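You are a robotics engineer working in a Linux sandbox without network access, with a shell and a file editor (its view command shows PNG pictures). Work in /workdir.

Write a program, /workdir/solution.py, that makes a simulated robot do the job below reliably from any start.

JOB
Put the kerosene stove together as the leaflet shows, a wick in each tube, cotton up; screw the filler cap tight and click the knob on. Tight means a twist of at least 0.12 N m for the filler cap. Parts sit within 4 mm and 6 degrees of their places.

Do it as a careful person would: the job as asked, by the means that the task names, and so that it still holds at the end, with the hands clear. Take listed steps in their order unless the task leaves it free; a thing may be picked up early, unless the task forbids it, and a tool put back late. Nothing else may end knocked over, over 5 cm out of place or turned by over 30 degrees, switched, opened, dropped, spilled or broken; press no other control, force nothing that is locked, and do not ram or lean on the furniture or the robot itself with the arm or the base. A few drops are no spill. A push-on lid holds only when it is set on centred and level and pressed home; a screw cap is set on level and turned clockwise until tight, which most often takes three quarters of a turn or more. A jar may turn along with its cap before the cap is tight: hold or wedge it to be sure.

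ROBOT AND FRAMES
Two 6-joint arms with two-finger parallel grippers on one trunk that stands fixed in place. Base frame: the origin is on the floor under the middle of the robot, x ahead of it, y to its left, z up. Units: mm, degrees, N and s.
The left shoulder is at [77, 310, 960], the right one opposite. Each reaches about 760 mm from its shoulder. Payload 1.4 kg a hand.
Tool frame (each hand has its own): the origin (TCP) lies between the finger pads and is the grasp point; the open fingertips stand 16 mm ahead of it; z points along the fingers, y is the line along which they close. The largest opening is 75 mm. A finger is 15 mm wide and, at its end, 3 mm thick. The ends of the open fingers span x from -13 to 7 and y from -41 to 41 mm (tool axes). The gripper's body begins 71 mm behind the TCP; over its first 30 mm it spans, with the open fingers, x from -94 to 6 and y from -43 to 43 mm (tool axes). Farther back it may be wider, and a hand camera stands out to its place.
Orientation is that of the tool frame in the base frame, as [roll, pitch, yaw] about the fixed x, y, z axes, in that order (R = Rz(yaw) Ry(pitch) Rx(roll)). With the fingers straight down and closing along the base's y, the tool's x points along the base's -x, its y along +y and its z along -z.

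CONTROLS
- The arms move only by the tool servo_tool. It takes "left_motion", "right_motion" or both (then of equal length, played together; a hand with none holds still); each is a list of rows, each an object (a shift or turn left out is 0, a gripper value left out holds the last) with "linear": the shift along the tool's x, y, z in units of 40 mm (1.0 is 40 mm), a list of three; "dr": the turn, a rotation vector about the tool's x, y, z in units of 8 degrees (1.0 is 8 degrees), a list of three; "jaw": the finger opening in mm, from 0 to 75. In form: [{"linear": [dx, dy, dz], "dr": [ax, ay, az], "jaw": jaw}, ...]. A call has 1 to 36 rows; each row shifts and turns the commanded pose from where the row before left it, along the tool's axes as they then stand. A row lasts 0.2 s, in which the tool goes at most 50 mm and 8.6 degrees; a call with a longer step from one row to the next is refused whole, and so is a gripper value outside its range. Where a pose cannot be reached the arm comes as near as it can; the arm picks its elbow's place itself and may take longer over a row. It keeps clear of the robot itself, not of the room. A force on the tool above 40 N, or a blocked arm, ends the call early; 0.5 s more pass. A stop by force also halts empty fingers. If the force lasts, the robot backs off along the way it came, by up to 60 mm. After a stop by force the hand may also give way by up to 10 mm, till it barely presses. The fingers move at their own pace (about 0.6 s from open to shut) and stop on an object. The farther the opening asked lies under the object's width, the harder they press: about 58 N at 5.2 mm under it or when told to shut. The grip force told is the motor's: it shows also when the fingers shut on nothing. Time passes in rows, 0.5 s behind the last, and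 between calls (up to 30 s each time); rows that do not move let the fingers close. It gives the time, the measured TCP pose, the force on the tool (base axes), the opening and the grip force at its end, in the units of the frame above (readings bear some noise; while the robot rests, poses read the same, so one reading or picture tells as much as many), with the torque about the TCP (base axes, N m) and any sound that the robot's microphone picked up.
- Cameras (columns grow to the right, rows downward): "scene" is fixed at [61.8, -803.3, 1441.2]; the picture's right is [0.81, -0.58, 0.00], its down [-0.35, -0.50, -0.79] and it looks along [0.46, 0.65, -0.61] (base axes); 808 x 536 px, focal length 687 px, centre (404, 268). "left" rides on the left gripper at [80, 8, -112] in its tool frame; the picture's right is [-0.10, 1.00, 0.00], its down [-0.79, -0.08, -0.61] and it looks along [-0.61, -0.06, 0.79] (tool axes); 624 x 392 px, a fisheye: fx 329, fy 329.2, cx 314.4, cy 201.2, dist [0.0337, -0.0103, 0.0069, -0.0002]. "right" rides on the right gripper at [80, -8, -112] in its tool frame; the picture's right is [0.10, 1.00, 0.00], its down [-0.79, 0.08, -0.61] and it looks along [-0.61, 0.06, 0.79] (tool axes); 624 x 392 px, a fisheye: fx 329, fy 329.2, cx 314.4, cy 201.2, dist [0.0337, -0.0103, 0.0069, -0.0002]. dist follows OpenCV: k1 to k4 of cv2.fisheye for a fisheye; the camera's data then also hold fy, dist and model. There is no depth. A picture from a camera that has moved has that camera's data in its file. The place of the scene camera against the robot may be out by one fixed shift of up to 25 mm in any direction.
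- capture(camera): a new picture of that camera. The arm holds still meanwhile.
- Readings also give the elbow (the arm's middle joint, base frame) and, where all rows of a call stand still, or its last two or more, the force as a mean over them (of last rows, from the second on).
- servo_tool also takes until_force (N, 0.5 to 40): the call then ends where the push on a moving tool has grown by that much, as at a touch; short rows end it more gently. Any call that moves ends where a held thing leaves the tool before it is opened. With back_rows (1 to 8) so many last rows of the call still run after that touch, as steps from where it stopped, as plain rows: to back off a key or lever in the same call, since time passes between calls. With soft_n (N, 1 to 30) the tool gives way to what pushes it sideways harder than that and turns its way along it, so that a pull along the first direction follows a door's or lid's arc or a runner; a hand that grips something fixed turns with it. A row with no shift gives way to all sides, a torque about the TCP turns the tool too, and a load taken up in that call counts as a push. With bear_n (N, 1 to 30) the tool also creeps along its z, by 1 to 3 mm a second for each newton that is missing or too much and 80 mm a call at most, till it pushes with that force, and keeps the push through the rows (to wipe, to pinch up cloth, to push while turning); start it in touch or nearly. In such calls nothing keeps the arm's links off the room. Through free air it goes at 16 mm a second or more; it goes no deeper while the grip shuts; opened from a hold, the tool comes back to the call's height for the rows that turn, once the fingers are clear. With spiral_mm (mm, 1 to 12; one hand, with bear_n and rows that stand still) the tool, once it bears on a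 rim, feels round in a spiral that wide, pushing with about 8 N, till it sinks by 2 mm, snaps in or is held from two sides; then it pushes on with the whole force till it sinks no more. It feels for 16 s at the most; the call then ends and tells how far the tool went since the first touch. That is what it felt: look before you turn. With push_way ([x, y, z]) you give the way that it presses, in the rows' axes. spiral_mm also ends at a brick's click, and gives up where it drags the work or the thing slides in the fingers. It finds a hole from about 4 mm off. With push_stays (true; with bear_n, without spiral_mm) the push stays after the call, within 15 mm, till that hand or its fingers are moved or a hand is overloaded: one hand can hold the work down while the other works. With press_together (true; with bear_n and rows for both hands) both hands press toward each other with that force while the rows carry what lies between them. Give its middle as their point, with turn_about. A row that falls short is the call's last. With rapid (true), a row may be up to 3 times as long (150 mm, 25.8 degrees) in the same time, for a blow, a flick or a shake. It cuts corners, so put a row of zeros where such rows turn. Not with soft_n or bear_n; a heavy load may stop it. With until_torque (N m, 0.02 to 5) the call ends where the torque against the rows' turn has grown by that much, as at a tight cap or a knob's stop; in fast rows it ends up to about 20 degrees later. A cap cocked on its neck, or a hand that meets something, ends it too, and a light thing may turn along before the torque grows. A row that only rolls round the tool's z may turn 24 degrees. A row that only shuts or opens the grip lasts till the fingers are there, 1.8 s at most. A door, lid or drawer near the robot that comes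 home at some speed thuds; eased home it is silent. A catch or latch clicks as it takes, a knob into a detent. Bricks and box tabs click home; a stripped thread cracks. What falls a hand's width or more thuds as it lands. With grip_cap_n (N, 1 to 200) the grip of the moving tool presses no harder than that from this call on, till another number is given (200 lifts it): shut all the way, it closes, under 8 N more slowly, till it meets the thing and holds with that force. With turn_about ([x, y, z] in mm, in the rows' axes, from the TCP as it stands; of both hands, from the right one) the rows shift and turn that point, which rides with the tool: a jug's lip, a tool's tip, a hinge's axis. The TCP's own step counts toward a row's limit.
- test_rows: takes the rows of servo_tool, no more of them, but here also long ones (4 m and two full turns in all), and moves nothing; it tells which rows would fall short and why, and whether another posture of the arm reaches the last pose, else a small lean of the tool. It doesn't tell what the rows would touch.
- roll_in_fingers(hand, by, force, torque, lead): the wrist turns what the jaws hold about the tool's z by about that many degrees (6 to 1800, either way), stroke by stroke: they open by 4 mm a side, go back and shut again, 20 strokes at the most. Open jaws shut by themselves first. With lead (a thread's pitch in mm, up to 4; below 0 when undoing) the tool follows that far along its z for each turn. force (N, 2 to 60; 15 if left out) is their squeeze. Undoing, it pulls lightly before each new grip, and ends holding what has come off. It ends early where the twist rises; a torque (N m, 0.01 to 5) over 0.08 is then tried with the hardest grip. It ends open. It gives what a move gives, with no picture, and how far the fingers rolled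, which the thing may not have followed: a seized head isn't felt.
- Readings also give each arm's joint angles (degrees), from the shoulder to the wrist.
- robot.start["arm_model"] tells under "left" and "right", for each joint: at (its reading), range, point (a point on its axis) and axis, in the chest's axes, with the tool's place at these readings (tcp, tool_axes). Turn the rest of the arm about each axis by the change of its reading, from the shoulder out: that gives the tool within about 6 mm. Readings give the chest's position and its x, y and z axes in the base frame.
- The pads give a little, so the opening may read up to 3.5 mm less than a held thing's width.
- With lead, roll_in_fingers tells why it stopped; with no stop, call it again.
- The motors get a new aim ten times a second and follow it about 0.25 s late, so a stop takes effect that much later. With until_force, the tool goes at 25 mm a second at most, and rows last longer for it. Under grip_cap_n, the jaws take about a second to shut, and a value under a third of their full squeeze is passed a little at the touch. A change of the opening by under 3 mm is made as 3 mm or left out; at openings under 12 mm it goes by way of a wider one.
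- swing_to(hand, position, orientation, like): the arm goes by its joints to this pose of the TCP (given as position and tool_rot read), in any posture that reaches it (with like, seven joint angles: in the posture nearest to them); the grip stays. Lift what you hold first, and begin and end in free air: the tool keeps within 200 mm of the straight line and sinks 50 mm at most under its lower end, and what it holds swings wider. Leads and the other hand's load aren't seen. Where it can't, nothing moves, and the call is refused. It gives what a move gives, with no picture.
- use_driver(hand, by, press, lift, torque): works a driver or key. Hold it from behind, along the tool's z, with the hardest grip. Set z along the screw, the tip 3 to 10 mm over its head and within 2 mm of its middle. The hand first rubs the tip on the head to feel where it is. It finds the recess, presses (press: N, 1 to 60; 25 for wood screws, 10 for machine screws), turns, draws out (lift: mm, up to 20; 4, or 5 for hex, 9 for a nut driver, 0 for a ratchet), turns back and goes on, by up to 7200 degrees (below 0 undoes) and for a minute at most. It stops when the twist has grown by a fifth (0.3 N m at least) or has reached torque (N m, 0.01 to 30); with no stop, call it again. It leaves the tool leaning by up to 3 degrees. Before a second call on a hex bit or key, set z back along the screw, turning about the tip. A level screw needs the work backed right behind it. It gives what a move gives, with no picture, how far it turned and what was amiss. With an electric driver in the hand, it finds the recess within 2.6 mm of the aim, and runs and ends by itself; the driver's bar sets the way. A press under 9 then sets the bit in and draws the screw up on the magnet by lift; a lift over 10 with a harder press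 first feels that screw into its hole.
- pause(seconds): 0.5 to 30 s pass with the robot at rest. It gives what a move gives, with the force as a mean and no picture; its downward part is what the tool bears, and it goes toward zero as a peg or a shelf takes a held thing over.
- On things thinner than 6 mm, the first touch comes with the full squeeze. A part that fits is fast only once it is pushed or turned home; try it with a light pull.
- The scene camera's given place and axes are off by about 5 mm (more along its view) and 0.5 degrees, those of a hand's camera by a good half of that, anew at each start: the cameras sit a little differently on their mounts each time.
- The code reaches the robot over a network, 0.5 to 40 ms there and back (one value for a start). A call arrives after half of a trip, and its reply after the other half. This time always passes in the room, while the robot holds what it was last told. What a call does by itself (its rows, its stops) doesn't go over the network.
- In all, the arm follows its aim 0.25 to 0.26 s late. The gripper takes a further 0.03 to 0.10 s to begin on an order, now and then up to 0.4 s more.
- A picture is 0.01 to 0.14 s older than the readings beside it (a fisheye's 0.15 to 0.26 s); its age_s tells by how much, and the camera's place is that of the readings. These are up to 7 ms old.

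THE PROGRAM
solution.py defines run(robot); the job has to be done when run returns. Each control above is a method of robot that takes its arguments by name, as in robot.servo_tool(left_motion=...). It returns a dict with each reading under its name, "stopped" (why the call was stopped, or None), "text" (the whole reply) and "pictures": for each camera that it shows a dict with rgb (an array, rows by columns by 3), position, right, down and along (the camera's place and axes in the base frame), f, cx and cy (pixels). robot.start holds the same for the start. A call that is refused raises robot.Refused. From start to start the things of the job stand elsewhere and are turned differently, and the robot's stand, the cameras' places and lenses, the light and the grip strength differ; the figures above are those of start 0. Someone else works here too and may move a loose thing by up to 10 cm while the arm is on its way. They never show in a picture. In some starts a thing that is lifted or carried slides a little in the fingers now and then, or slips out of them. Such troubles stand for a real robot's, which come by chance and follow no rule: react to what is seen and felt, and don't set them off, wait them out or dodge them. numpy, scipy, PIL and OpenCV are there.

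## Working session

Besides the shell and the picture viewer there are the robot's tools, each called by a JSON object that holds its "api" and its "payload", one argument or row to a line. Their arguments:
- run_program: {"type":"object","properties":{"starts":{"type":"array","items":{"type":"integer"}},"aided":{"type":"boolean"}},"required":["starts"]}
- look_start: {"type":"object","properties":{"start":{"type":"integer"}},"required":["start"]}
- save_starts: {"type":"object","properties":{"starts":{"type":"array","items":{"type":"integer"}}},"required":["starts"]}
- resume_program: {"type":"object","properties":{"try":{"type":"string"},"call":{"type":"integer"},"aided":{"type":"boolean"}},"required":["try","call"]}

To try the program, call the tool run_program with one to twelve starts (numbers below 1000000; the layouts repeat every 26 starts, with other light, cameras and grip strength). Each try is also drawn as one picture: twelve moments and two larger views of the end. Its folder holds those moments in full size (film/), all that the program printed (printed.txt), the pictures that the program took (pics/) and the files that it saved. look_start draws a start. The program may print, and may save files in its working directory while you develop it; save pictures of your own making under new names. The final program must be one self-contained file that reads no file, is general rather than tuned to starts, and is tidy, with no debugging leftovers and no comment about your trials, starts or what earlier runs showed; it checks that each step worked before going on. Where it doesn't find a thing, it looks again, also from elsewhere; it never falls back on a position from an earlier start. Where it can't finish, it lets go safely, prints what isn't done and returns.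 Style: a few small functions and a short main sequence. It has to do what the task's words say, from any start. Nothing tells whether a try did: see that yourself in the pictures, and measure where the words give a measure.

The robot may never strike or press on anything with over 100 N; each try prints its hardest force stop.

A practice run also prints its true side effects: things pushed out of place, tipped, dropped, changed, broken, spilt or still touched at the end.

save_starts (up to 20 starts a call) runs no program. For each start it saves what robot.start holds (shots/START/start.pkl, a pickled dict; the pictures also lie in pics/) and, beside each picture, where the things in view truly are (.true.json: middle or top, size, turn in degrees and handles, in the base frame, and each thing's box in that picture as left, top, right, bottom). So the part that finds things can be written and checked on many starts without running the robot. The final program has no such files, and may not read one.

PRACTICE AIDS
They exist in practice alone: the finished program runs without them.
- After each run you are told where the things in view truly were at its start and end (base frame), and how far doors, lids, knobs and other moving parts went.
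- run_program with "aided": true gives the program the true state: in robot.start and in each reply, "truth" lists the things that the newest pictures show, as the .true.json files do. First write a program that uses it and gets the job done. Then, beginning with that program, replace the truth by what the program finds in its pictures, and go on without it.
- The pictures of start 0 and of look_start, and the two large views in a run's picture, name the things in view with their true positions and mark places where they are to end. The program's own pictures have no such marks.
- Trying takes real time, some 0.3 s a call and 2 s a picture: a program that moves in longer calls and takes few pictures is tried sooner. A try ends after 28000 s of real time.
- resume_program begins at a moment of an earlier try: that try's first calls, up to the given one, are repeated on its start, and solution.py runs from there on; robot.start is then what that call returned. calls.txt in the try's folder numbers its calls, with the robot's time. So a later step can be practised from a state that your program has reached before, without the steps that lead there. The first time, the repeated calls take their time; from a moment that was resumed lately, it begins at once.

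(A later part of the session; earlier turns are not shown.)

```bash
cd /workdir && cat src/e_parts.py src/f_find.py src/g_plan.py
```

```text
# ---------------------------------------------------------------- parts

UPRIGHT = frame()
ROUND = spin(Z, np.arange(0, 360, 10))
HOVER = 40
PLAY = 10  # the fingers open this much wider than a part to leave it


def lying(shape):
    return frame((-shape.middle[2], 0, shape.rings[:, 2].max()), 90 * Y)


def flipped(shape):
    return frame(2 * shape.middle[2] * Z, 180 * X)


class Part(Thing):
    """A loose part: where it belongs, how it may lie about and how it is handled.

    Pads are the points (x, y, z, yaw, dislike) that it may be held at. Stages are the heights over
    its seat at which it is lined up; from the height of drop it is let go. If it stays higher than
    snag, it has caught on something. Spins leave it as it is."""

    def __init__(self, world, name, shape, seat, pads, width, weight, stages, rests=(UPRIGHT,), spins=ROUND,
                 base=None, drop=0, snag=5, force=200):
        super().__init__(world, shape)
        self.name, self.seat, self.base, self.rests, self.spins = name, frame(seat), base or world.stove, rests, spins
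        self.weight, self.stages, self.drop, self.snag, self.force = weight, stages, drop, snag, force
        self.play, self.source, self.last = 16, None, None
        pads, leans = np.array(pads, float)[:, None], np.arange(-180, 180, 10)
        grips = spin(Z, pads[..., 3]) @ pointing(pads[..., :3], 0, leans)
        self.grips = (grips @ frame(np.outer((-PAD, -PAD - 3), Z))[:, None, None]).reshape(-1, 4, 4)
        self.dislike = grid((0, .5), pads[:, 0, 4], 0 * leans).sum(1)
        self.widths = np.full(len(self.grips), float(width))

    def allow_end_grips(self):
        ends = frame(self.shape.middle, np.outer((90, -90), X)) @ frame((-PAD - 3) * Z)
        self.grips, self.dislike = np.r_[self.grips, ends], np.r_[self.dislike, 1, 1]
        self.widths = np.r_[self.widths, [2 * self.shape.middle[2]] * 2]

    def choose(self, k):
        """Settles on a grip."""
        self.grip, self.width = self.grips[k], self.widths[k]

    def lose(self):
        self.last = self.place()
        self.put(None)

    def keep_way_up(self):
        """A sleeve looks the same from both ends. It is taken to lie as it last did, or as toppled off the board."""
        way = off_board(self.middle())[1] if self.last is None else self.last[:3, 2]
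        if self.shape in (INNER, OUTER, SHIELD) and tilt_of(self.pose) > 45 and self.pose[:3, 2] @ way < 0:
            self.pose = self.pose @ flipped(self.shape)

    def fits(self, opening):
        return max(.7, self.width - 3.5) < opening < self.width + 4


def stove_parts(world):
    """The parts in the leaflet's order."""
    cap = Part(world, 'filler cap', CAP, (*NECK, 90), [(0, 0, 12, 0, 0), (0, 0, 14, 0, 1.5), (-3, 0, 16, 0, 5)], 29, .3,
               (12,), (UPRIGHT, lying(CAP), flipped(CAP)), snag=3)
    knob = Part(world, 'knob', KNOB, (*PIN, 68), [(0, 0, z, 0, abs(z - 18) / 10) for z in (17, 21, 12)], 21.5, .1,
                (17,), (lying(KNOB), UPRIGHT, flipped(KNOB)))
    knob.allow_end_grips()
    wicks = [Part(world, f'wick {k + 1}', WICK, (*TUBES[tube], PAN_FLOOR), [(0, 0, 42, 0, 0)], 9, 0, (32,),
                  (lying(WICK),), drop=10, force=25) for k, tube in enumerate((0, 7, 1, 6, 2, 5, 3, 4))]
    inner = Part(world, 'inner sleeve', INNER, PAN_FLOOR * Z, [(0, 0, z, 0, (76 - z) / 26) for z in (76, 68, 50)],
                 58, 1, (56, 32), (UPRIGHT, lying(INNER)))
    spreader = Part(world, 'flame spreader', SPREADER, 80 * Z, [(0, 0, 26, 0, 0)], 12.6, .3, (13,), base=inner)
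    outer = Part(world, 'outer sleeve', OUTER, PAN_FLOOR * Z, [(0, 51.5, 86, 0, 0)], 2.7, 1.5, (114, 56, 32))
    shield = Part(world, 'heat shield', SHIELD, PAN_FLOOR * Z, [(0, 68.5, 102, 0, 0)], 3.5, 2.5, (136, 40, 12))
    support = Part(world, 'pan support', SUPPORT, POST_SHOULDER * Z,
                   [(r, 0, 16, yaw, .3 * (r > 0)) for r in (-50, 50) for yaw in (30, 90)], 3.5, 3.3, (17,),
                   spins=ROUND[::12])
    return cap, knob, wicks, inner, spreader, outer, shield, support


# ---------------------------------------------------------------- finding things

CELL = 2
BALL = unit(np.random.default_rng(0).normal(size=(1000, 4)))[:, :3]
FIELD = np.arange(-300, 260, CELL), np.arange(-680, 620, CELL)


def off_board(spots):
    """How far spots lie outside the board's edge, and the way out."""
    faces = BOARD.blocks[1][0]
    faces = faces[abs(faces[:, 2]) < .5]
    gaps = spots[..., :2] @ faces[:, :2].T + faces[:, 3]
    return gaps.max(-1), faces[gaps.argmax(-1), :3]


def sightings(picture, shape, rests):
    """Where a shape may be, best first: (score, spot, rest), from round edges and patches of its paint."""
    world, found = picture.camera.world, []
    view = {thing: inv(picture.camera.place()) @ thing.place() for thing in world.found((world.board, world.table))}
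    coarse = grid(*[np.arange(1.5, n, 4) for n in picture.rgb.shape[:2]])[:, ::-1]
    free = np.isinf(cast(view, picture.rays(coarse))[0]).reshape(picture.rgb.shape[0] // 4, -1)
    free = cv2.resize(cv2.erode(np.float32(free), None), picture.rgb.shape[1::-1])
    own = np.max([likeness(picture.looks, paint) for paint in np.unique(shape.bands[:, 6]).astype(int)], 0)
    own = np.clip((own - np.max([likeness(picture.looks, paint) for paint in BACKGROUND], 0)) / 4, -.2, 1)
    layers = np.float32(np.dstack([picture.rgb, free, own]))
    radius, top = max(map(tuple, shape.rings[:, 2:]))
    u = np.arange(-(1.5 * radius // CELL), 1.5 * radius // CELL + 1) * CELL
    offset = np.add.outer(u, 1j * u)
    ring, disc = np.exp(-.5 * ((abs(offset) - radius) / CELL) ** 2), abs(offset) < radius
    ring, disc = ring / ring.sum() * np.exp(2j * np.angle(offset)), 1.4 * disc / disc.sum() - .9 / disc.size
    for rest, floor in product(rests, (0, TABLE_TOP)):
        cells = grid(*FIELD, [floor + (top if tilt_of(rest) < 45 else rest[2, 3] / (1 + (tilt_of(rest) > 135)))])
        cells = cells.reshape(len(FIELD[0]), -1, 3)
        pixels = picture.project(apply(inv(picture.camera.place()), cells))
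        flat = cv2.remap(layers, np.float32(pixels), None, cv2.INTER_LINEAR)
        seen = flat[..., 3] * picture.holds(pixels)
        along_x, along_y = np.gradient(flat[..., :3], axis=(0, 1))
        slope = along_x + 1j * along_y
        edge = seen * (slope ** 2).sum(2) / ((abs(slope) ** 2).sum(2) + 60)
        score = sum(cv2.filter2D(np.float32(image), -1, np.float32(kernel)) for image, kernel in
                    ((edge.real, ring.real), (edge.imag, ring.imag), (seen * flat[..., 4], disc)))
        outside = off_board(cells)[0]
        score *= (outside > 0) & (outside < 190) & (cells[..., 0] > TABLE_EDGE) if floor else (outside < radius)
        peaks = (score == cv2.dilate(score, np.ones((max(15, len(u) // 3 | 1),) * 2))) & (score > .2)
        found += [(value, spot * (1, 1, 0), rest) for value, spot in zip(score[peaks], cells[peaks])]
    return sorted(found, key=lambda lead: -lead[0])


def resting(shape, spot, rest):
    """Poses at a spot: on the board, on the table, or tipped over the board's edge."""
    outside, way = off_board(spot)
    reach = shape.rings[:, 2].max()
    poses = [raised(frame(spot) @ rest, z) for z, fits in ((0, outside < 6), (TABLE_TOP, outside > reach - 8)) if fits]
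    if -12 < outside < reach + 8 and tilt_of(rest) < 45:
        sine = -TABLE_TOP / max(reach + max(outside, 0) - 2, 22)
        foot = spot + (TABLE_TOP + reach * sine) * Z - way * sine * shape.middle[2]
        poses.append(frame(foot, np.cross(Z, way) * np.arcsin(sine) / RAD) @ rest)
    return poses


def patch(picture, thing, change=None):
    """The share of the thing that is in sight, and how well the picture has its paint there."""
    view = thing.world.view(picture.camera, change)
    pose = view.pop(thing)
    rays = unit(apply(pose, thing.shape.middle + thing.shape.radius * BALL))
    (depth, paint), (other, behind) = cast({thing: pose}, rays), cast(view, rays)
    pixels = picture.project(rays)
    shows, looks = (depth < other) & picture.holds(pixels), sample(picture.looks, pixels)
    gain = np.clip((likeness(looks, paint) - likeness(looks, behind)) / 4, -1, 1)
    return shows.sum() / (np.isfinite(depth).sum() + 1), gain[shows].sum() / (shows.sum() + 5)


def score(picture, part):
    """How well the part shows in the picture near its pose, how much outline speaks for it, and the fitted pose."""
    contour = part.world.match(picture, [part])
    share, paint = patch(picture, part, contour.change)
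    return (contour.quality + .3 * paint) * min(1, share / .6), (contour.found - .4).sum(), part.place(contour.change)


def unsure(part, pose, shift):
    """Spreads of a part that rests at about this pose."""
    tipped = 5 < tilt_of(pose) < 45
    return shift, shift, .5 + 2 * tipped, 5 * tipped, 5 * tipped, 10


def identify(picture, part, least):
    """Puts the part where the picture shows it best, or nowhere. Gives the score."""
    part.put(None)
    leads, fits = sightings(picture, part.shape, part.rests), []
    poses = [] if part.last is None else [part.last, part.base.place() @ part.seat]
    for rest in part.rests:
        yaws = range(0, 360, 30) if abs(tilt_of(rest) - 90) < 45 else range(0, 360 // len(part.spins), 20)
        spots = [spot for _, spot, own in leads if own is rest]
        spots = [spot for k, spot in enumerate(spots) if all(norm(spot - other) > 8 for other in spots[:k])]
        for spot, yaw in product(spots[:2 + (len(yaws) == 1)], yaws):
            poses += resting(part.shape, spot, spin(Z, yaw) @ rest)
    for pose in poses:
        part.put(pose, unsure(part, pose, 3 + min(part.shape.radius, 40) / 4))
        value, proof, fit = score(picture, part)
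        fits.append((value - .04 * (5 < tilt_of(pose) < 45), proof, fit))
    least = max([least] + [fit[0] - .08 for fit in fits])
    value, _, pose = max((fit for fit in fits if fit[0] > least), key=lambda fit: fit[1], default=(0, 0, None))
    part.put(pose, 0 if pose is None else unsure(part, pose, 2))
    return value


def view(world, points, distance):
    """A picture of some points from well above the board, by the arm that is better placed for it."""
    views = [(*vantage(arm, points, distance, 30, floor=165, skip=arm.other().body), arm) for arm in world.arms]
    cost, pose, arm = min(views, key=lambda option: option[0])
    if np.isinf(cost):
        raise Trouble('no place to look from')
    arm.other().park()
    arm.jaw = OPEN
    arm.travel(pose)
    return arm.glance()


def confirm(world, part, leads):
    """Looks at the leads from nearer, the best first, until two views agree on where the part is."""
    for _, spot in sorted(leads, key=lambda lead: -lead[0])[:3]:
        value = identify(view(world, spot + part.shape.radius * BALL[:60] * (.8, .8, .3), 280), part, .5)
        if value and any(value + other > 1.25 and norm(at - part.middle()) < 18 for other, at in leads):
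            return part.keep_way_up()
        part.put(None)


def survey(world, parts, spots):
    """Looks round each spot for the parts, then makes sure of each."""
    leads = {part: [] for part in parts}
    for spot in spots:
        picture = view(world, spot + grid((-120, -40, 40, 120), (-100, 0, 100), (10,)), 380)
        for part in parts:
            value = identify(picture, part, .45)
            leads[part] += [(value, part.middle())] if value else []
        for part in parts:
            part.put(None)
    for part in parts:
        confirm(world, part, leads[part])


def find(world, parts):
    """Looks for the parts: first near where they last were, then all over the board and beside it."""
    rounds = [[part.last[:3, 3] * (1, 1, 0)] for part in parts if part.last is not None] * 2
    rounds += [[(-80, y, 0) for y in (260, 20, -200, -420)], [(-40, y, 0) for y in (-520, -310, -100, 140, 380)]] * 2
    for spots in rounds:
        parts = [part for part in parts if part.pose is None]
        if parts:
            survey(world, parts, spots)


def stand_fits(picture):
    """Where the robot would stand if each green patch in the picture were the stove: (quality, pose)."""
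    world, fits = picture.camera.world, []
    stand, leads = world.stand.pose, sightings(picture, STOVE, [UPRIGHT])
    world.stove.put(UPRIGHT, (1, 1, 0, 0, 0, .5))
    for _, spot, _ in leads[:6]:
        pose = frame(-spot) @ stand
        for _ in range(2):
            world.stand.put(pose, (15, 15, 5, .2, .2, 2))
            contour = world.match(picture, [world.stove, world.board])
            pose = world.stand.place(contour.change)
        fits.append((contour.quality, pose))
    world.stand.put(stand)
    world.stove.put(None)
    return fits


def find_stove(world):
    """Calibrates the cameras on the fingers, and learns from the stove where the robot stands."""
    for swing in (-20, -35, -5):
        fits = []
        for arm in sorted(world.arms, key=lambda arm: -abs(arm.reading[1, 3])):
            arm.travel(arm.pose_at((swing, -12, 2, 84, 0, 0)))
            picture = arm.look()
            world.see([picture], arm.fingers)
            fits += [(*fit, arm) for fit in stand_fits(picture) if fit[0] > .45]
        if fits:
            _, pose, arm = max(fits, key=lambda fit: fit[0])
            world.stand.put(pose, (8, 8, 3, .2, .2, 1))
            world.stove.put(UPRIGHT, (1, 1, 0, 0, 0, .5))
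            return arm.glance(), arm.other().glance()
    raise Trouble('not found: stove')


# ---------------------------------------------------------------- choosing postures

def strain(arm, tools, rise, jaw, skip=(), easy=(), least=2):
    """How awkward it is to come straight down onto each of these tool poses; infinite if it can't be done."""
    joints = arm.joints_for(np.array([raised(tools, h) for h in np.linspace(0, rise, 4 if rise else 1)]))
    slack = arm.slack(joints).min(0)
    gap = np.where(slack > 3, FAR, 0)
    for stage in joints:
        ok = gap > least
        if ok.any():
            gap[ok] = np.minimum(gap[ok], arm.clearance(stage[ok], np.broadcast_to(jaw, ok.shape)[ok], None, skip, easy))
    posture = (((joints[0] - (0, 20, 0, 45, 0, 0)) / 110) ** 2).sum(-1)
    return np.where(gap > least, 12 / np.maximum(slack, 1) + 12 / np.maximum(gap, 1) + posture, np.inf)


def vantage(arm, points, distance, slant, rise=0, floor=0, skip=()):
    """The cost and the tool pose of a clear view of the points, from about so far and so far off the vertical."""
    world, mount, rng = arm.world, arm.camera.pose, arm.world.rng
    yaw, lean, below, far = rng.uniform((-130, -15, 12, .9), (130, 60, 30, 1.45), (700, 4)).T
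    sight = mount[:3, 3] + (far * distance)[:, None] * np.c_[-np.sin(below * RAD), 0 * below, np.cos(below * RAD)]
    tools = pointing(points.mean(0), yaw, lean) @ frame(-sight)
    cost = strain(arm, tools, rise, OPEN, skip, least=30) + ((lean + below - slant) / 20) ** 2 + 4 * far
    cost[tools[:, 2, 3] < floor] = np.inf
    own, best = world.view(arm.camera), np.argsort(cost)[:30]
    for k in best[np.isfinite(cost[best])]:
        eye = inv(tools[k] @ mount)
        view = {thing: pose if thing in arm.body else eye @ arm.camera.place() @ pose
                for thing, pose in own.items() if thing not in skip}
        seen = apply(eye, points)
        framed = abs(seen[:, :2]) < seen[:, 2:] * (1.1, .62)
        cost[k] += 8 * np.mean(~framed.all(1) | (cast(view, unit(seen))[0] < norm(seen, axis=1) - 3))
    k = best[cost[best].argmin()]
    return cost[k], tools[k]


def hidden(part, places):
    """Whether something other than the arms stands between the part and each of these places."""
    world, rays = part.world, places - part.middle()
    view = {thing: frame(-part.middle()) @ thing.place() for thing in world.found([part, *world.moving()])}
    return cast(view, unit(rays))[0] < norm(rays, axis=1)


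def grip_costs(arm, part, pose, seated=False):
    """The cost of each of a part's grips under each of its spins, were it at this pose."""
    world, tools = arm.world, pose @ part.spins[:, None] @ part.grips
    lean, roll = np.arctan2(-tools[..., 2, 0], -tools[..., 2, 2]) / RAD, tools[..., 2, 1] / RAD
    cost, ok = np.full(lean.shape, np.inf), (abs(lean) < 66) & (abs(roll) < 25)
    jaw = np.broadcast_to(np.minimum(OPEN, part.widths + (PLAY if seated else part.play)), ok.shape)
    part.put(pose)
    cost[ok] = strain(arm, raised(tools[ok], part.drop * seated), part.stages[0] + 15 if seated else HOVER,
                      jaw[ok], arm.other().body, (part, world.board, world.table))
    if not seated:
        cost[ok] += 12 * hidden(part, (tools[ok] @ arm.camera.pose)[:, :3, 3] - 15 * Z)
    return cost + ((lean - 10) / 30) ** 2 + (roll / 10) ** 2 + part.dislike


def way_stations(world, part, blocked):
    """Poses, chosen by chance, in which the part could rest on free patches of the board, away from a blocked part."""
    spots, turns = world.rng.normal((-140, -150, 0), (65, 150, 0), (300, 3)), world.rng.uniform(0, 360, (300, 1)) * Z
    poses = frame(spots, turns) @ world.rng.choice(part.rests[:2], 300)
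    poses = poses[(off_board(spots)[0] < -part.shape.radius) & (not blocked or norm(spots - blocked.middle(), axis=1) > 190)]
    skip = [part, world.board, world.table, *world.moving()]
    gaps = world.clearance(apply(poses[:, None], bunches(part.shape.skin(8))), 0, skip)
    return [poses[k] for k in np.argsort(-gaps)[:8] if gaps[k] > 15]


def plan(world, part, blocked=None):
    """The next move of a part toward its seat: the arm, the part's poses at both ends, and whether it is the last.

    Where no grip serves at both ends, or where the part only has to make room for a blocked one,
    the way leads over other resting poses on the board."""
    start = part.place()
    for part.play in (16, 8):
        poses, options = [start, part.base.place() @ part.seat], []
        for patience in range(22, 80, 6):
            options += [[grip_costs(arm, part, pose, k == 1) for arm in world.arms]
                        for k, pose in enumerate(poses) if k >= len(options)]
            costs = np.min(options, 2)
            moves = (costs[:, None] + costs).reshape(len(poses), len(poses), -1)
            moves[1, 0] += np.inf if blocked else 0
            total, before = dijkstra(moves.min(2) + 6, indices=1, return_predecessors=True)
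            if total[0] < patience:
                to = before[0]
                k, g = np.unravel_index(moves[0, to].argmin(), costs.shape[1:])
                part.choose(g)
                return world.arms[k], *(poses[i] @ part.spins[options[i][k][:, g].argmin()] for i in (0, to)), to == 1
            poses += way_stations(world, part, blocked) if np.isfinite(costs[0]).any() else []
    part.put(start, 1)


def neighbour(world, part):
    """The loose part, wicks aside, that lies nearest to this one."""
    loose = [other for other in world.found([part]) if isinstance(other, Part) and other.weight and not other.carrier]
    return min(loose, key=lambda other: norm(other.middle() - part.middle()) - other.shape.radius, default=part)


def plan_strokes(world, part):
    """The arm and the angle for the longest easy clockwise strokes round a part."""
    pose = part.place()
    costs = np.array([grip_costs(arm, part, pose) for arm in world.arms])
    arcs = np.maximum.accumulate([np.roll(costs, steps, 1) for steps in range(13)])[2:]
    arcs += 40 / np.arange(2, 13)[:, None, None, None]
    steps, k, first, g = np.unravel_index(arcs.argmin(), arcs.shape)
    part.put(pose @ part.spins[first], (1, 1, 2, 1, 1, 0))
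    if np.isinf(arcs.min()):
        raise Trouble(f'no room to turn the {part.name}')
    part.choose(g)
    return world.arms[k], 10 * (steps + 2)
```

```bash
cd /workdir && cat src/h_move.py src/i_main.py; cat xlog.py xrun.py dev.py; cat fake.py; cat rp.py ed.py lg.sh sm.sh
```

```text
# ---------------------------------------------------------------- moving parts

SLIP = 3, .3, 3, 1, 6, 1  # spreads of a slide in the fingers


def approach(arm, part):
    """Brings the open fingers round the part, making sure on the way that it is still there."""
    world, was = arm.world, part.middle()
    arm.other().park()
    arm.jaw = min(OPEN, part.width + part.play)
    arm.travel(raised(part.place() @ part.grip, HOVER))
    for height in (12, 0, 0):
        picture = arm.glance()
        part.loosen((abs(tilt_of(part.place()) - 90) < 30) * np.array((1, 1, 0, 0, 0, 1)))
        quality, = world.see([picture], [part], unsure(part, part.place(), 8))
        if quality + .3 * patch(picture, part)[1] < .4 or norm(part.middle() - was) > 12:
            leave(arm, part, f'the {part.name} is not where it was')
        goal = raised(part.place() @ part.grip, height)
        if norm((arm.place() - goal)[:3, 3]) > 1.5:
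            arm.slide(goal)
            arm.settle(goal, 1.2)


def leave(arm, part, why):
    """Draws the open hand straight up off a part that has to be looked for again."""
    rise = (part.place() @ part.grip)[2, 3] + HOVER - arm.place()[2, 3]
    part.lose()
    arm.grip(min(OPEN, part.width + part.play))
    arm.slide(raised(arm.place(), rise))
    raise Trouble(why)


def pick(arm, part):
    approach(arm, part)
    miss = untwist(inv(arm.place()) @ part.place() @ part.grip)
    arm.grip(0, part.force)
    if not part.fits(arm.width):
        leave(arm, part, f'the grip on the {part.name} failed')
    arm.load, part.source, arm.world.clicked = part, part.place(), False
    part.put(twist(miss * (1, 0, 1, 0, 1, 0)) @ inv(part.grip), (.7, .3, .7, .7, 1.5, .7), arm)
    arm.slide(raised(arm.place(), HOVER))
    examine([arm], part)


def examine(eyes, part):
    """Looks how the part sits in the hand."""
    world, pictures = part.world, [eye.glance() for eye in eyes]
    part.loosen(np.divide(SLIP, 8) * (len(eyes) - 1))
    if part.base is not world.stove:
        world.see(pictures, [part.base])
    world.see(pictures, [part], SLIP)


def onlookers(arm, part, goal):
    """Brings the other hand's camera to where it sees the part go in. Gives the arms that can look."""
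    reach = part.shape.rings[:, 2].max()
    rings = np.array([part.place(), raised(goal, part.stages[-1])])[:, None] @ ROUND[::3]
    points = apply(rings, np.array([(reach + 2, 0, 0), (reach + 2, 0, 12)])).reshape(-1, 3)
    cost, pose = vantage(arm.other(), points, 280 + reach / 2, 60, part.stages[0] + 15)
    if np.isfinite(cost):
        arm.other().jaw = OPEN
        arm.other().travel(pose)
    return [arm.other(), arm] if np.isfinite(cost) else [arm]


def insert(arm, part, goal):
    """Lines the part up over its seat, stage by stage, and lowers it; where it catches, tries again."""
    world, goal = arm.world, inv(part.base.place()) @ goal

    def tool(height, aside=(0, 0, 0)):
        return frame(aside) @ raised(part.base.place() @ goal, height) @ inv(part.pose)

    def miss(height):
        return (part.place() - raised(part.base.place() @ goal, height))[:3, 3]
    arm.travel(tool(part.stages[0] + 15))
    eyes = onlookers(arm, part, part.base.place() @ goal)
    examine(eyes, part)
    for attempt in range(5):
        for height in part.stages[-1 if attempt else 0:]:
            arm.slide(tool(height))
            for _ in range(4):
                arm.settle(tool(height), .6)
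                examine(eyes, part)
                if norm(miss(height)[:2]) < (.9 if height == part.stages[-1] else 2):
                    break
        aside = np.r_[world.rng.normal(0, 1.2, 2), 0] * (attempt > 1)
        arm.slide(tool(part.drop - 3, aside), 4)
        examine(eyes, part)
        if miss(part.drop)[2] < part.snag:
            return eyes
    arm.slide(tool(part.stages[0] + 15))
    raise Trouble(f'the {part.name} does not go in')


def let_go(arm, pose, spreads=0, carrier=None):
    """Opens the hand and lifts it off its load, which is then taken to rest at this pose."""
    part = arm.load
    arm.grip(min(OPEN, part.width + PLAY))
    arm.load = None
    part.put(pose, spreads, carrier)
    arm.slide(raised(arm.place(), HOVER))


def set_down(arm, part, goal):
    """Rests the part on the board, to be taken again in another grip."""
    arm.travel(raised(goal, HOVER) @ inv(part.pose))
    for height in (20, 6, -1):
        examine([arm], part)
        arm.slide(raised(goal, height) @ inv(part.pose), 5)
        arm.settle(raised(goal, height) @ inv(part.pose), 1 if height > 0 else 3)
    let_go(arm, goal, unsure(part, goal, 2))


def seated(eyes, part):
    """Whether the pictures show the part in its place."""
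    quality = max(part.world.see([eye.glance() for eye in eyes], [part], (3, 3, 8, 3, 3, 0)))
    off = inv(part.seat) @ part.pose
    shift = apply(off, part.shape.middle)[0] - part.shape.middle
    return quality > .35 and norm(shift[:2]) < 4 and shift[2] < part.snag and tilt_of(off) < 6


def move(world, part):
    """Moves a part one step toward its seat or, if no hand can get at it, its neighbour out of the way."""
    find(world, [part])
    if part.pose is None:
        raise Trouble(f'the {part.name} is not to be seen')
    step = plan(world, part)
    if not step:
        blocked, part = part, neighbour(world, part)
        step = plan(world, part, blocked)
    if not step:
        raise Trouble(f'no grip for the {blocked.name}')
    arm, pose, goal, final = step
    part.put(pose, unsure(part, pose, 2))
    pick(arm, part)
    if not final:
        return set_down(arm, part, goal)
    eyes = insert(arm, part, goal)
    let_go(arm, part.seat, 1, part.base)
    done = seated(eyes, part)
    arm.other().park()
    if not done:
        part.put(part.place(), 2)
        raise Trouble(f'the {part.name} is not in its place')


def retreat(world):
    """Puts back what a hand still holds, opens both hands and parks them, the last to come first."""
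    for arm in (world.mover, world.mover.other()):
        part = arm.load
        arm.send([], rest=4)
        if part and part.fits(arm.width):
            set_down(arm, part, part.source)
        if part:
            part.lose()
        arm.load = None
        arm.grip(min(OPEN, arm.width + PLAY))
        arm.park()


# ---------------------------------------------------------------- the job

def tighten(world, cap):
    """Runs the cap down in a grip that slips before the stove turns, then pulls it tight in a hard one."""
    arm, angle = plan_strokes(world, cap)
    approach(arm, cap)
    yaw, snug = untwist(inv(world.stove.place()) @ cap.place())[5], False

    def tool(turned):
        return world.stove.place() @ frame((*NECK, height), np.multiply.outer(yaw - turned, Z)) @ cap.grip
    for _ in range(1800 // angle):
        height = np.clip(cap.place()[2, 3] - .5, NECK_SHOULDER, cap.seat[2, 3])
        force, step, stroke, limit = (200, 1, 20, .32) if snug else (22, 40, angle, .15)
        arm.settle(tool(0), 1)
        arm.grip(0, force)
        for turned in np.array_split(np.linspace(0, stroke, stroke // min(step, 6) + 1)[1:], -(-stroke // step)):
            arm.glide(arm.joints_for(tool(turned)), push=2)
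            resists = arm.reply[arm.side + '_wrist_torque'][2] > limit
            if resists:
                break
        arm.grip(cap.width + PLAY)
        cap.loosen((.3, .3, 1, .3, .3, 0))
        world.see([arm.glance()], [cap])
        if snug and resists:
            break
        snug = resists
        arm.glide(arm.joints_for(tool(np.linspace(turned[-1], 0, stroke // 7 + 2))))
    arm.slide(raised(arm.place(), HOVER))
    cap.put(inv(world.stove.place()) @ cap.place(), 1, world.stove)
    if not (snug and resists and cap.pose[2, 3] < NECK_SHOULDER + 3):
        raise Trouble('the filler cap is not tight')


def press(world, knob):
    """Pushes the knob down with the shut fingertips, harder and harder, until it snaps on."""
    leans = np.arange(10, 41, 5)
    tips = ROUND[:, None] @ pointing(knob.shape.rings[-1, 3] * Z, 0, leans) @ frame((-6, 0, -16))
    costs = np.array([strain(arm, knob.place() @ tips.reshape(-1, 4, 4), HOVER, 40, [*arm.other().body, knob])
                      for arm in world.arms]).reshape(2, -1, len(leans)) + ((leans - 10) / 10) ** 2
    k, *best = np.unravel_index(costs.argmin(), costs.shape)
    arm, tip = world.arms[k], knob.seat @ tips[tuple(best)]
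    arm.other().park()
    arm.jaw = 40
    arm.travel(raised(world.stove.place() @ tip, HOVER))
    arm.glance()
    arm.slide(raised(world.stove.place() @ tip, 10))
    arm.glance()
    arm.grip(0)
    arm.settle(raised(world.stove.place() @ tip, 10))
    arm.slide(world.stove.place() @ tip, 3)
    for force in range(4, 36, 4):
        arm.glide(arm.joints_for(world.stove.place() @ tip[None]), push=force)
        if world.clicked:
            break
    arm.glide(np.array([arm.joints] * 4), push=np.linspace(force, 0, 5)[1:])
    arm.slide(raised(arm.place(), HOVER))
    arm.grip(40)
    if not world.clicked:
        if not seated([arm], knob):
            knob.lose()
        raise Trouble('the knob has not clicked on')


def install(world, part, finish=None):
    """Brings a part to its seat and finishes it there; after trouble, starts over from where it is."""
    for attempt in range(8):
        try:
            if attempt:
                retreat(world)
            for _ in range(5):
                if part.carrier is not part.base:
                    move(world, part)
            if part.carrier is part.base:
                return finish and finish(world, part)
        except Trouble as trouble:
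            print(f'{trouble}; trying again')
            part.dislike += world.rng.uniform(0, 2, len(part.dislike))
    raise Trouble(f'gave up on the {part.name}')


def run(robot):
    world = World()
    world.stand.put(frame((-450, 0, -752)))
    world.arms = [Arm(robot, world, side) for side in ('left', 'right')]
    cap, knob, wicks, inner, spreader, outer, shield, support = stove_parts(world)
    to_do = [cap, knob, *wicks, inner, spreader, outer, shield, support]
    try:
        find_stove(world)
        for wick, cup in zip(wicks, CUPS):
            wick.put(frame((*cup, 0)), .3)
        find(world, [shield, support, knob, cap, outer, inner, spreader])
        while to_do:
            install(world, to_do[0], {cap: tighten, knob: press}.get(to_do[0]))
            to_do.pop(0)
    except (Trouble, robot.Refused) as trouble:
        print(f'{trouble}. Not done: ' + ', '.join(part.name for part in to_do))
    try:
        retreat(world)
    except (Trouble, robot.Refused) as trouble:
        print(f'{trouble}; the hands may not be clear')

# ================= development logging
import pickle, time, builtins, functools, traceback
np.set_printoptions(precision=1, suppress=True, linewidth=200)
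_out = open('log.txt', 'w'); _t0 = time.time()
def log(*a): builtins.print(*a, file=_out, flush=True)
def print(*a): builtins.print(*a); log('PRINT', *a)
class G_: robot = None; world = None; pic = None; cs = []; n = 0; S = None; LOG = []
def notes(r): return [l for l in r['text'].split('\n') if not l.startswith(('left_', 'right_', 'chest', 'clock')) and 'joints allow' not in l]
class Spy:
    def __init__(s, robot): s.r = robot; s.start = robot.start; s.truth = robot.start.get('truth'); s.n = 0; s.last = None; s.Refused = robot.Refused; G_.robot = s
    def capture(s, camera):
        c = s.r.capture(camera=camera); s.n += 1; s.truth = c.get('truth'); s.last = dict(c['pictures'][camera]); return c
    def __getattr__(s, k):
        def f(**kw):
            s.n += 1; r = getattr(s.r, k)(**kw)
            if r.get('stopped') or notes(r): log('   NOTE call', s.n, r['stopped'], notes(r), *([r['left_joint angles'], r['right_joint angles']] if r['stopped'] else []))
            return r
        return f
def nm(t): return getattr(t, 'name', None) or {id(STOVE): 'stove', id(BOARD): 'board'}.get(id(t.shape), 'finger')
def flush_pic():
    if G_.old:
        n, cs = G_.prev
        cs = cs + G_.old; cv2.imwrite(f'o{n:03d}.jpg', overlay(cs[0], 2, None, cs[1:]), [1, 70])
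    if G_.cs: cv2.imwrite(f'o{G_.n:03d}.jpg', overlay(G_.cs[0], 2, None, G_.cs[1:]), [1, 70])
    G_.prev = G_.n, G_.cs; G_.cs = []; G_.old = []
G_.old = []
_look = Arm.look
def look_(a):
    flush_pic(); p = _look(a); G_.n += 1; G_.pic = p; G_.world = a.world; G_.fresh = a; return p
Arm.look = look_
def terr(part):
    if not G_.robot.truth or not hasattr(part, 'name') or G_.S is None: return ''
    key = part.name.split()[-1] if not part.name.startswith('wick') else 'wick'
    key = {'sleeve': part.name.split()[0]}.get(key, key)
    m = part.middle(); m = apply(inv(part.world.stove.place()), m)[0] if norm(m[:2]) < 135 else m
    c = [(np.array(t['centre']) - G_.S - m, t['tilt']) for t in G_.robot.truth if key in t['name']]
    if not c: return ''
    e, t = min(c, key=lambda c: norm(c[0])); return f'true{e} t{t}/{tilt_of(part.place()):.0f}'
_see = World.see; _match = World.match
def match_(w, *a, **k):
    c = _match(w, *a, **k); G_.ms.append(c); return c
G_.ms = []; World.match = match_
def see_(w, ps, things, *a, **k):
    G_.ms = []; pb = things[0].pose; arm = ps[0].camera.carrier; ab = arm.place(); qs = _see(w, ps, things, *a, **k)
    cs = [[m for m in G_.ms if m.quality == q][-1] for q in qs]; G_.cs += [c for c in cs if c.picture is G_.pic]; c = cs[0]
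    for o in cs:
        if o.picture is not G_.pic: G_.old.append(o)
    if things[0] is w.stove:
        d = G_.robot.last; d.update(h=arm.side, jaw=arm.width, truth=G_.robot.truth, tool=arm.place(), cam=arm.camera.place(), n=G_.n, things={nm(t): t.place() for t in w.found() if hasattr(t, 'name') or t is w.stove}); d['rgb'] = None; d['call'] = G_.robot.n; G_.LOG.append(d)
        if qs[0] < .5 or c is not G_.ms[0]: log(f'    p{G_.n} c{G_.robot.n} {arm.side} stove', *[f'{m.quality:.2f}' for m in G_.ms], untwist(inv(ab) @ arm.place()), untwist(w.stove.place()))
    else: log(f'    p{G_.n} c{G_.robot.n} {"".join(p.camera.carrier.side[0] for p in ps)} {nm(things[0])}', *[f'{m.quality:.2f}' + '*' * (m in cs and len(G_.ms) > len(ps)) for m in G_.ms], 'd', untwist(inv(pb) @ things[0].pose), 'at', things[0].middle(), terr(things[0]))
    return qs
World.see = see_; KEEP = True
def traced(name, show=lambda r, *a: ''):
    f = globals()[name]
    def g(*a, **k):
        t = time.time(); log(f'> {name} c{G_.robot.n}', *[nm(x) for x in a if isinstance(x, Thing)], *[x.side for x in a if isinstance(x, Arm)])
        r = f(*a, **k); s = show(r, *a)
        if not isinstance(s, str) or s: log(f'< {name} {time.time() - t:.1f}s', s)
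        return r
    globals()[name] = g
def lean_of(T): return f'(yaw {np.arctan2(-T[0,1],T[1,1])/RAD:.0f} lean {np.arctan2(-T[2,0],-T[2,2])/RAD:.0f})'
traced('plan', lambda r, w, p, *a: 'none' if not r else f'{r[0].side} pick{lean_of(r[1] @ p.grip)} place{lean_of(r[2] @ p.grip)} pad {(p.grip @ frame(PAD * Z))[:3, 3]} w {p.width}+{p.play} final {r[3]} {r[2][:3, 3]}')
traced('pick', lambda r, arm, *a: f'width {arm.width} force {arm.reply[arm.side + "_finger_force"]}')
traced('insert', lambda r, arm, part, g: f'eyes {len(r)} at {untwist(inv(g) @ part.place())}')
traced('seated', lambda r, e, part: f'{r} {untwist(inv(part.seat) @ part.pose)}')
traced('set_down'); traced('survey', lambda r, w, ps, sp: ' '.join(p.name.split()[0] + ('-' if p.pose is None else '+') for p in ps)); traced('find_stove', lambda r, w: -w.stand.pose[:3, 3])
_identify = identify
def identify(picture, part, least):
    v = _identify(picture, part, least)
    if part.pose is not None:
        G_.cs.append(_match(part.world, picture, [part]))
        log(f'    p{G_.n} identify {part.name} {v:.2f}', part.middle(), terr(part))
    return v
def state(a, tag=''):
    r = a.reply
    log(f'  [{tag}] c{a.robot.n} p', a.place()[:3, 3], 'lead', a.solve(a.order) - a.joints, 'F', r[a.side + '_force'], 'T', r[a.side + '_wrist_torque'], 'w', a.width, r[a.side + '_finger_force'])
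def origin(robot):
    wk = [t['centre'] for t in robot.start.get('truth') or () if t['name'] == 'stove wick']
    if wk: G_.S = np.array([wk[0][0] + 160, min(x[1] for x in wk) - 69, 752.]); log('S', G_.S, len(wk))
def guarded(body):
    def run(robot):
        origin(robot)
        try: body(Spy(robot))
        except Exception: log(traceback.format_exc()); raise
        finally: flush_pic(); pickle.dump(G_.LOG, open('log.pkl', 'wb')); log(f'END {time.time() - _t0:.0f}s cpu {time.process_time():.0f}s calls {G_.robot.n} pics {G_.n}')
    return run
def adopt(parts):
    for t in G_.robot.truth or ():
        for part in parts:
            key = {'sleeve': part.name.split()[0]}.get(part.name.split()[-1], part.name.split()[-1])
            if key in t['name'] and part.pose is None:
                part.put(frame(np.array(t['centre']) - G_.S, (t['yaw'] + 90 * (key == 'support')) * Z) @ spin(Y, t['tilt']) @ frame(-part.shape.middle), (1, 1, 0, 0, 0, 0))
traced('tighten', lambda r, w, c: f'{c.pose[:3, 3]} {untwist(w.stove.place())}'); traced('press', lambda *a: 'ok'); traced('retreat')
_glide = Arm.glide
def glide_(a, joints, push=0, **k):
    _glide(a, joints, push, **k)
    if np.any(push): _out.write(f' [{a.reply[a.side + "_wrist_torque"][2]}]' if np.all(np.equal(push, 2)) else f' F{a.reply[a.side + "_force"][2]}z{a.place()[2, 3]:.0f}')
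Arm.glide = glide_
run = guarded(run)
def overlay(c, s=2, box=None, more=()):
    im = cv2.resize(np.uint8(255*(c.picture.rgb[..., ::-1]/255.)**.8), None, fx=s, fy=s, interpolation=cv2.INTER_CUBIC)
    for k in (c, *more):
        g = getattr(k, 'found', np.ones(len(k.pixels)))
        for uv, f, cl in zip(k.pixels, g, k.clear):
            cv2.circle(im, tuple(np.int32(((uv+.5)*s-.5)*16)), 13, ((255, 0, 0) if f > .5 else (0, 0, 255)) if cl else (0, 200, 0), -1, cv2.LINE_AA, 4)
    im = im[::-1, ::-1]
    if box: im = im[box[1]*s:box[3]*s, box[0]*s:box[2]*s]
    return np.ascontiguousarray(im)
def sd(world, thing): return np.sqrt(np.maximum(np.diag(world.cov)[thing.slot], 0))
"""ideal offline robot without vision: checks planning on all layouts.  python3 fake.py 0 1 2 ..."""
import sys, pickle, json, time, os
import core
from core import *
np.set_printoptions(precision=1, suppress=True, linewidth=200)
class Fake:
    Refused = RuntimeError
    def __init__(s, n):
        s.start = pickle.load(open(f'shots/{n}/start.pkl', 'rb')); s.r = {k: v for k, v in s.start.items() if k != 'pictures'}; s.n = 0; s.want = 0
        s.pose = {h: frame(s.r[h + '_position'], Rotation.from_euler('xyz', s.r[h + '_tool_rot'], degrees=True).as_rotvec(degrees=True)) for h in ('left', 'right')}
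        s.truth = {}
        for c in ('scene', 'left', 'right'):
            for t in json.load(open(f'shots/{n}/pics/000_{c}.true.json'))['things']: s.truth[t['name'] + (str(t['centre'][1]) if 'wick' in t['name'] else '')] = t
    def servo_tool(s, **k):
        s.n += 1
        for h in ('left', 'right'):
            for row in k.get(h + '_motion', ()):
                s.pose[h] = s.pose[h] @ frame(np.multiply(row['linear'], 40), np.multiply(row['dr'], 8)); s.r[h + '_gripper_width'] = max(row['jaw'], s.want)
            s.r[h + '_position'] = s.pose[h][:3, 3]; s.r[h + '_tool_rot'] = Rotation.from_matrix(s.pose[h][:3, :3]).as_euler('xyz', degrees=True)
        return dict(s.r, stopped=None, text='snap')
core.Arm.glance = core.Arm.look = lambda a: None; core.World.see = lambda *a, **k: [1.]; core.patch = lambda *a: (1, 1)
core.Arm.bend = lambda a, j, *r, **k: 0 * j; core.FRICTION = 0
def lean_of(T): return f'({np.arctan2(-T[0,1],T[1,1])/RAD:.0f},{np.arctan2(-T[2,0],-T[2,2])/RAD:.0f})'
_plan = core.plan; _on = core.onlookers
def plan_(world, part, *a):
    t = time.time(); r0 = _plan(world, part, *a)
    if not r0: return print(' none', end='')
    r = (r0[0], part.grip, *r0[1:]); world.arms[0].robot.want = part.width
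    if VERB or not part.name.startswith('wick'): print(f' {part.name.split()[0]}:{r[0].side[0]}{lean_of(r[2] @ r[1])}{lean_of(r[3] @ r[1])}' + ('' if r[4] else '*' + str(r[3][:2, 3].round())) + 'E' * int(abs(r[1][2, 1]) > .7) + (f'[{time.time() - t:.0f}s]' if time.time() - t > 3 else '') + '~' * (part.play < 10), end='')
    return r0
def on_(*a):
    r = _on(*a)
    if len(r) < 2: print('!blind', end='')
    return r
core.plan = plan_; core.onlookers = on_; VERB = os.environ.get('V')
def setup(n):
    robot = Fake(n); T = robot.truth; wk = [t['centre'] for k, t in T.items() if 'wick' in k]
    sx = wk[0][0] + 160; sy = [y for y in range(-180, 21, 50) if all(abs((c[1] - y - 69) % 38) < 1 and 0 <= c[1] - y - 69 < 270 for c in wk)][0]; S = np.array([sx, sy, 752.])
    world = World(); world.stand.put(frame(-S)); world.stove.put(frame())
    world.arms = [Arm(robot, world, s) for s in ('left', 'right')]
    cap, knob, wicks, *rest = stove_parts(world)
    for wick, cup in zip(wicks, CUPS): wick.put(frame((*cup, 0)))
    for part in (cap, knob, *rest):
        key = {'sleeve': part.name.split()[0]}.get(part.name.split()[-1], part.name.split()[-1]); t = [t for k, t in T.items() if key in k][0]
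        if 5 < t['tilt'] < 45: part.put([p for p in resting(part.shape, (np.array(t['centre']) - S) * (1, 1, 0), frame()) if tilt_of(p) > 3][0])
        else: part.put(frame(np.array(t['centre']) - S, (t['yaw'] + 90 * (key == 'support')) * Z) @ spin(Y, t['tilt']) @ frame(-part.shape.middle))
    if os.environ.get('FLIP'): knob.put(frame(knob.middle()) @ spin(Z, 180) @ frame(-knob.middle()) @ knob.pose)
    for arm in sorted(world.arms, key=lambda arm: -abs(arm.reading[1, 3])): arm.travel(arm.pose_at((-20, -12, 2, 84, 0, 0)))
    return robot, world, [cap, knob, *wicks, *rest]
if __name__ == '__main__':
    only = os.environ.get('P')
    for n in sys.argv[1:]:
        t0 = time.time(); print(n, end=':'); robot, world, parts = setup(n)
        for part in parts:
            if only and not any(o in part.name for o in only.split(',')):
                if os.environ.get('STOP') and parts.index(part) > 1: break
                part.put(part.seat, 0, part.base); continue
            try:
                for _ in range(4):
                    if part.carrier is not part.base: core.move(world, part)
                if part is parts[0]: a, ang = plan_strokes(world, part); g = part.grip; print(f' turn:{a.side[0]}{lean_of(part.place() @ g)}{ang}z{(g @ frame(PAD * Z))[2, 3]:.0f}', end=''); robot.r.update(left_wrist_torque=[0, 0, 1], right_wrist_torque=[0, 0, 1]); part.put(frame((*NECK, 84))); core.tighten(world, part)
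                if part is parts[1]: world.clicked = True; robot.want = 0; core.press(world, part)
            except Trouble as e:
                print(f' ##{part.name}: {e}', end=''); part.put(part.seat, 0, part.base)
                for a in world.arms: a.load = None
        print(f' | {time.time() - t0:.0f}s {robot.n} calls', flush=True)
"""offline replay of logged pictures: scene(run, n) -> picture, world, parts"""
from core import *
import pickle, glob, json, sys, time
from tools import sheet
exec(open('dev.py').read())
np.set_printoptions(precision=2, suppress=True, linewidth=170)
class R_: start = pickle.load(open('shots/0/start.pkl', 'rb'))
_L = {}
def files(run): return sorted(glob.glob(f'runs/{run}/pics/*_*t.png'), key=lambda f: int(f.split('/')[-1].split('_')[0]))
def logs(run):
    if run not in _L: _L[run] = {d['n']: d for d in pickle.load(open(f'runs/{run}/log.pkl', 'rb'))}
    return _L[run]
def raw(run, n):
    f = files(run)[n + 1]; d = json.load(open(f[:-3] + 'json')); d['rgb'] = np.ascontiguousarray(cv2.imread(f)[..., ::-1]); return d, f.split('_')[-1][:-4]
class Fixed(Arm):
    def place(s, change=None): return s.at if change is None else s.at @ twist(change[s.free])
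    def gain(s):
        rows = np.zeros((6, len(s.world.state))); rows[:, s.free] = adjoint(s.at); return rows
def scene(run, n, keep=True):
    d = dict(logs(run)[n]); d['rgb'] = raw(run, n)[0]['rgb']
    w = World(); w.stand.put(frame((-450, 0, -752))); a = Fixed(R_, w, d['h']); a.at = d['tool']; a.free = w.reserve((.4, .4, .4, .1, .1, .1)); w.arms = [a]
    a.camera.put(inv(d['tool']) @ d['cam'], 0, a); [l.put(None) for l in a.limbs]; w.stand.pose = None
    a.width = d['jaw']; a.fingers[0].pose, a.fingers[1].pose = frame(np.outer((.5, -.5), a.width * Y))
    w.stove.put(d['things']['stove']); c, k, ws, *rest = stove_parts(w); P = {p.name.split()[0] if p not in ws else p.name: p for p in (c, k, *ws, *rest)}
    for p in P.values():
        if p.name in d['things'] and keep: p.put(d['things'][p.name])
    return Picture(d, a.camera), w, P
def origin_of(run):
    return np.array([float(x) for x in open(f'runs/{run}/log.txt').readline().strip()[3:].split(']')[0].split()])
def truth(run, n, key):
    return [(np.array(t['centre']) - origin_of(run), t['tilt'], t['yaw']) for t in logs(run)[n]['truth'] if key in t['name']]
import glob
def path(f): return f if '.' in f else glob.glob(f'/workdir/src/{f}*')[0]
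def sub(f, *pairs):
    f = path(f); s = open(f).read()
    for a, b in zip(pairs[::2], pairs[1::2]):
        assert a in s, (f, a)
        s = s.replace(a, b)
    open(f, 'w').write(s)
def between(f, a, b, new):
    f = path(f); s = open(f).read(); i = s.index(a); j = s.index(b, i) if b else len(s)
    open(f, 'w').write(s[:i] + new + s[j:])
#!/bin/sh
d=${1:-$(ls -d runs/* | tail -1)}; sed -E 's/np.float64//g; s/array//g; s/  */ /g; s/\[ /[/g; s/ \]/]/g; s/-0\. /0 /g; s/\.([] ])/\1/g' $d/log.txt | cut -c1-250
#!/bin/sh
# short summary of runs
for d in "$@"; do echo "== $d"; ./lg.sh $d | awk '/^< plan/{s=$4 " " $6 "," $8 " " $10 "," $12} /^> plan/{n=$4 $5} /^< seated/{print n, s, $4, $5,$6,$7,$8,$9,$10} /PRINT|NOTE|END|Error|tighten [0-9]/{print}' | tr -d '()' | cut -c1-170; done
```

```bash
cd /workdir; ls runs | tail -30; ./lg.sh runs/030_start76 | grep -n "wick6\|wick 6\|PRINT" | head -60
```

```text
021_start2
022_start0
023_start2
024_start0
025_start0
025_start5
026_start27
026_start29
026_start33
026_start34
026_start35
026_start38
026_start39
026_start41
026_start42
026_start48
026_start50
026_start51
027_start0
028_start0
029_start14
030_start55
030_start61
030_start64
030_start65
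030_start66
030_start70
030_start76
030_start77
031_start55
66:PRINT the knob is not where it was; trying again
205:> plan c451 wick 6
207:> pick c451 wick 6 right
208: p146 c453 r wick 6 0.18* 0.17 d [0 0 0 0 0 0] at [-160 259 25.9] true[0 0 0.1] t0/0
209:PRINT the wick 6 is not where it was; trying again
214: p148 identify wick 6 0.50 [-160 259.8 25.9] true[0 -0.8 0.1] t0/0
217: p150 identify wick 6 0.69 [-159.8 259.2 25.9] true[-0.2 -0.2 0.1] t0/0
218: p153 identify wick 6 0.59 [-103.9 -423.1 5] true[117.9 386.1 96] t0/90
221: p156 identify wick 6 0.70 [-99.3 -422.7 5] true[113.3 385.7 96] t0/90
222: p157 identify wick 6 0.59 [228.3 -599.8 -7] true[-214.3 562.8 108] t0/90
223: p160 identify wick 6 0.69 [-43.4 -56 101.4] true[56.6 18.5 -0.4] t0/0
224: p162 identify wick 6 0.61 [-11.8 -29.7 101.4] true[25.5 -7.7 -0.4] t0/0
228: p165 identify wick 6 0.48 [-6.5 -32.9 101.4] true[20.3 -4.5 -0.4] t0/0
229: p166 identify wick 6 0.51 [-7.9 -13.7 101.4] true[21.7 -23.7 -0.4] t0/0
230: p167 identify wick 6 0.57 [85.1 -442.2 5] true[-71.1 405.2 96] t0/90
231: p168 identify wick 6 0.55 [100.8 -419.7 -7] true[-86.8 382.7 108] t0/90
232: p170 identify wick 6 0.58 [4.1 -26.5 101.4] true[9.7 -11 -0.4] t0/0
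235: p172 identify wick 6 0.55 [-50.7 -48 101.3] true[64.5 10.7 -0.3] t0/0
236: p173 identify wick 6 0.56 [-6.3 -30.7 101.4] true[20.1 -6.7 -0.4] t0/0
238:PRINT the wick 6 is not to be seen; trying again
245: p182 identify wick 6 0.60 [236.9 -510.5 -7] true[-222.9 473.5 108] t0/90
246: p183 identify wick 6 0.60 [-20.3 -423.4 5] true[34.3 386.4 96] t0/90
247: p185 identify wick 6 0.57 [-21 -34 101.4] true[34.7 -2.9 -0.4] t0/0
250: p188 identify wick 6 0.55 [-11.7 -27.6 101.4] true[25.3 -9.6 -0.4] t0/0
251: p191 identify wick 6 0.50 [-35 -26 101.3] true[48.9 -11.7 -0.3] t0/0
254: p193 identify wick 6 0.47 [-160.9 93.3 5] true[0.9 165.7 21] t0/90
255: p194 identify wick 6 0.50 [-168.5 264.5 25.9] true[8.5 -5.5 0.1] t0/0
258: p199 identify wick 6 0.50 [188.3 -599.5 -7] true[-174.3 562.5 108] t0/90
259: p200 identify wick 6 0.59 [-10.9 -29.3 101.4] true[24.5 -8 -0.4] t0/0
260: p202 identify wick 6 0.62 [-98.8 399.6 5] true[-61.2 -64.6 21] t0/90
261: p203 identify wick 6 0.52 [-163.4 265.7 25.8] true[3.4 -6.7 0.2] t0/0
262: p205 identify wick 6 0.62 [89.7 -426.9 4.9] true[-75.7 389.9 96.1] t0/90
264:PRINT the wick 6 is not to be seen; trying again
267: p206 identify wick 6 0.70 [-160.8 258.1 25.9] true[0.8 0.9 0.1] t0/0
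270: p208 identify wick 6 0.61 [-164.2 254.8 25.9] true[4.2 4.2 0.1] t0/0
273: p212 identify wick 6 0.72 [190 -607.2 -7] true[-176 570.2 108] t0/90
274: p213 identify wick 6 0.66 [-90.7 -422.5 5] true[104.7 385.5 96] t0/90
278: p217 identify wick 6 0.52 [122.8 -434.9 5] true[-108.8 397.9 96] t0/90
279: p218 identify wick 6 0.61 [-19.3 -26.9 101.4] true[32.9 -9.8 -0.4] t0/0
280: p219 identify wick 6 0.48 [-161.3 129.3 5] true[1.3 129.7 21] t0/90
281: p221 identify wick 6 0.55 [9.6 -28.9 101.4] true[4.3 -8.6 -0.4] t0/0
282: p223 identify wick 6 0.65 [-159.4 259.3 25.9] true[-0.6 -0.3 0.1] t0/0
285: p227 identify wick 6 0.71 [-99.2 -423.5 5] true[113.2 386.5 96] t0/90
288: p229 identify wick 6 0.50 [-76.1 -422 5] true[90.1 385 96] t0/90
289: p230 identify wick 6 0.65 [223.8 -580.4 -7] true[-209.8 543.4 108] t0/90
290: p231 identify wick 6 0.63 [103.4 325.2 5] true[-263.4 9.8 21] t0/90
291: p233 identify wick 6 0.58 [-82.4 406.5 5] true[-77.6 -71.5 21] t0/90
293: p235 identify wick 6 0.52 [12 -32.5 101.4] true[1.5 -4.8 -0.4] t0/0
295:PRINT the wick 6 is not to be seen; trying again
302: p240 identify wick 6 0.56 [10.7 -34.7 101.4] true[2.7 -2.7 -0.4] t0/0
303: p241 identify wick 6 0.49 [121 -395.7 5] true[-107 358.7 96] t0/90
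306: p247 identify wick 6 0.47 [-26.4 -33.8 101.4] true[39.8 -3.2 -0.4] t0/0
307: p249 identify wick 6 0.64 [-86.3 404.5 5] true[-73.7 -69.5 21] t0/90
308: p251 identify wick 6 0.58 [-35.7 -25.6 101.3] true[49.5 -11.8 -0.3] t0/0
311: p254 identify wick 6 0.64 [112.1 -154.9 5] true[-98.1 117.9 96] t0/90
314: p258 identify wick 6 0.47 [114.5 -331.9 5] true[-100.5 294.9 96] t0/90
315: p261 identify wick 6 0.67 [-89.4 402.9 5] true[-70.6 -67.9 21] t0/90
316: p262 identify wick 6 0.53 [-46.4 216.3 5] true[-113.6 42.7 21] t0/90
317: p263 identify wick 6 0.57 [95.3 -413.8 4.9] true[-81.3 376.8 96.1] t0/90
319:PRINT the wick 6 is not to be seen; trying again
```

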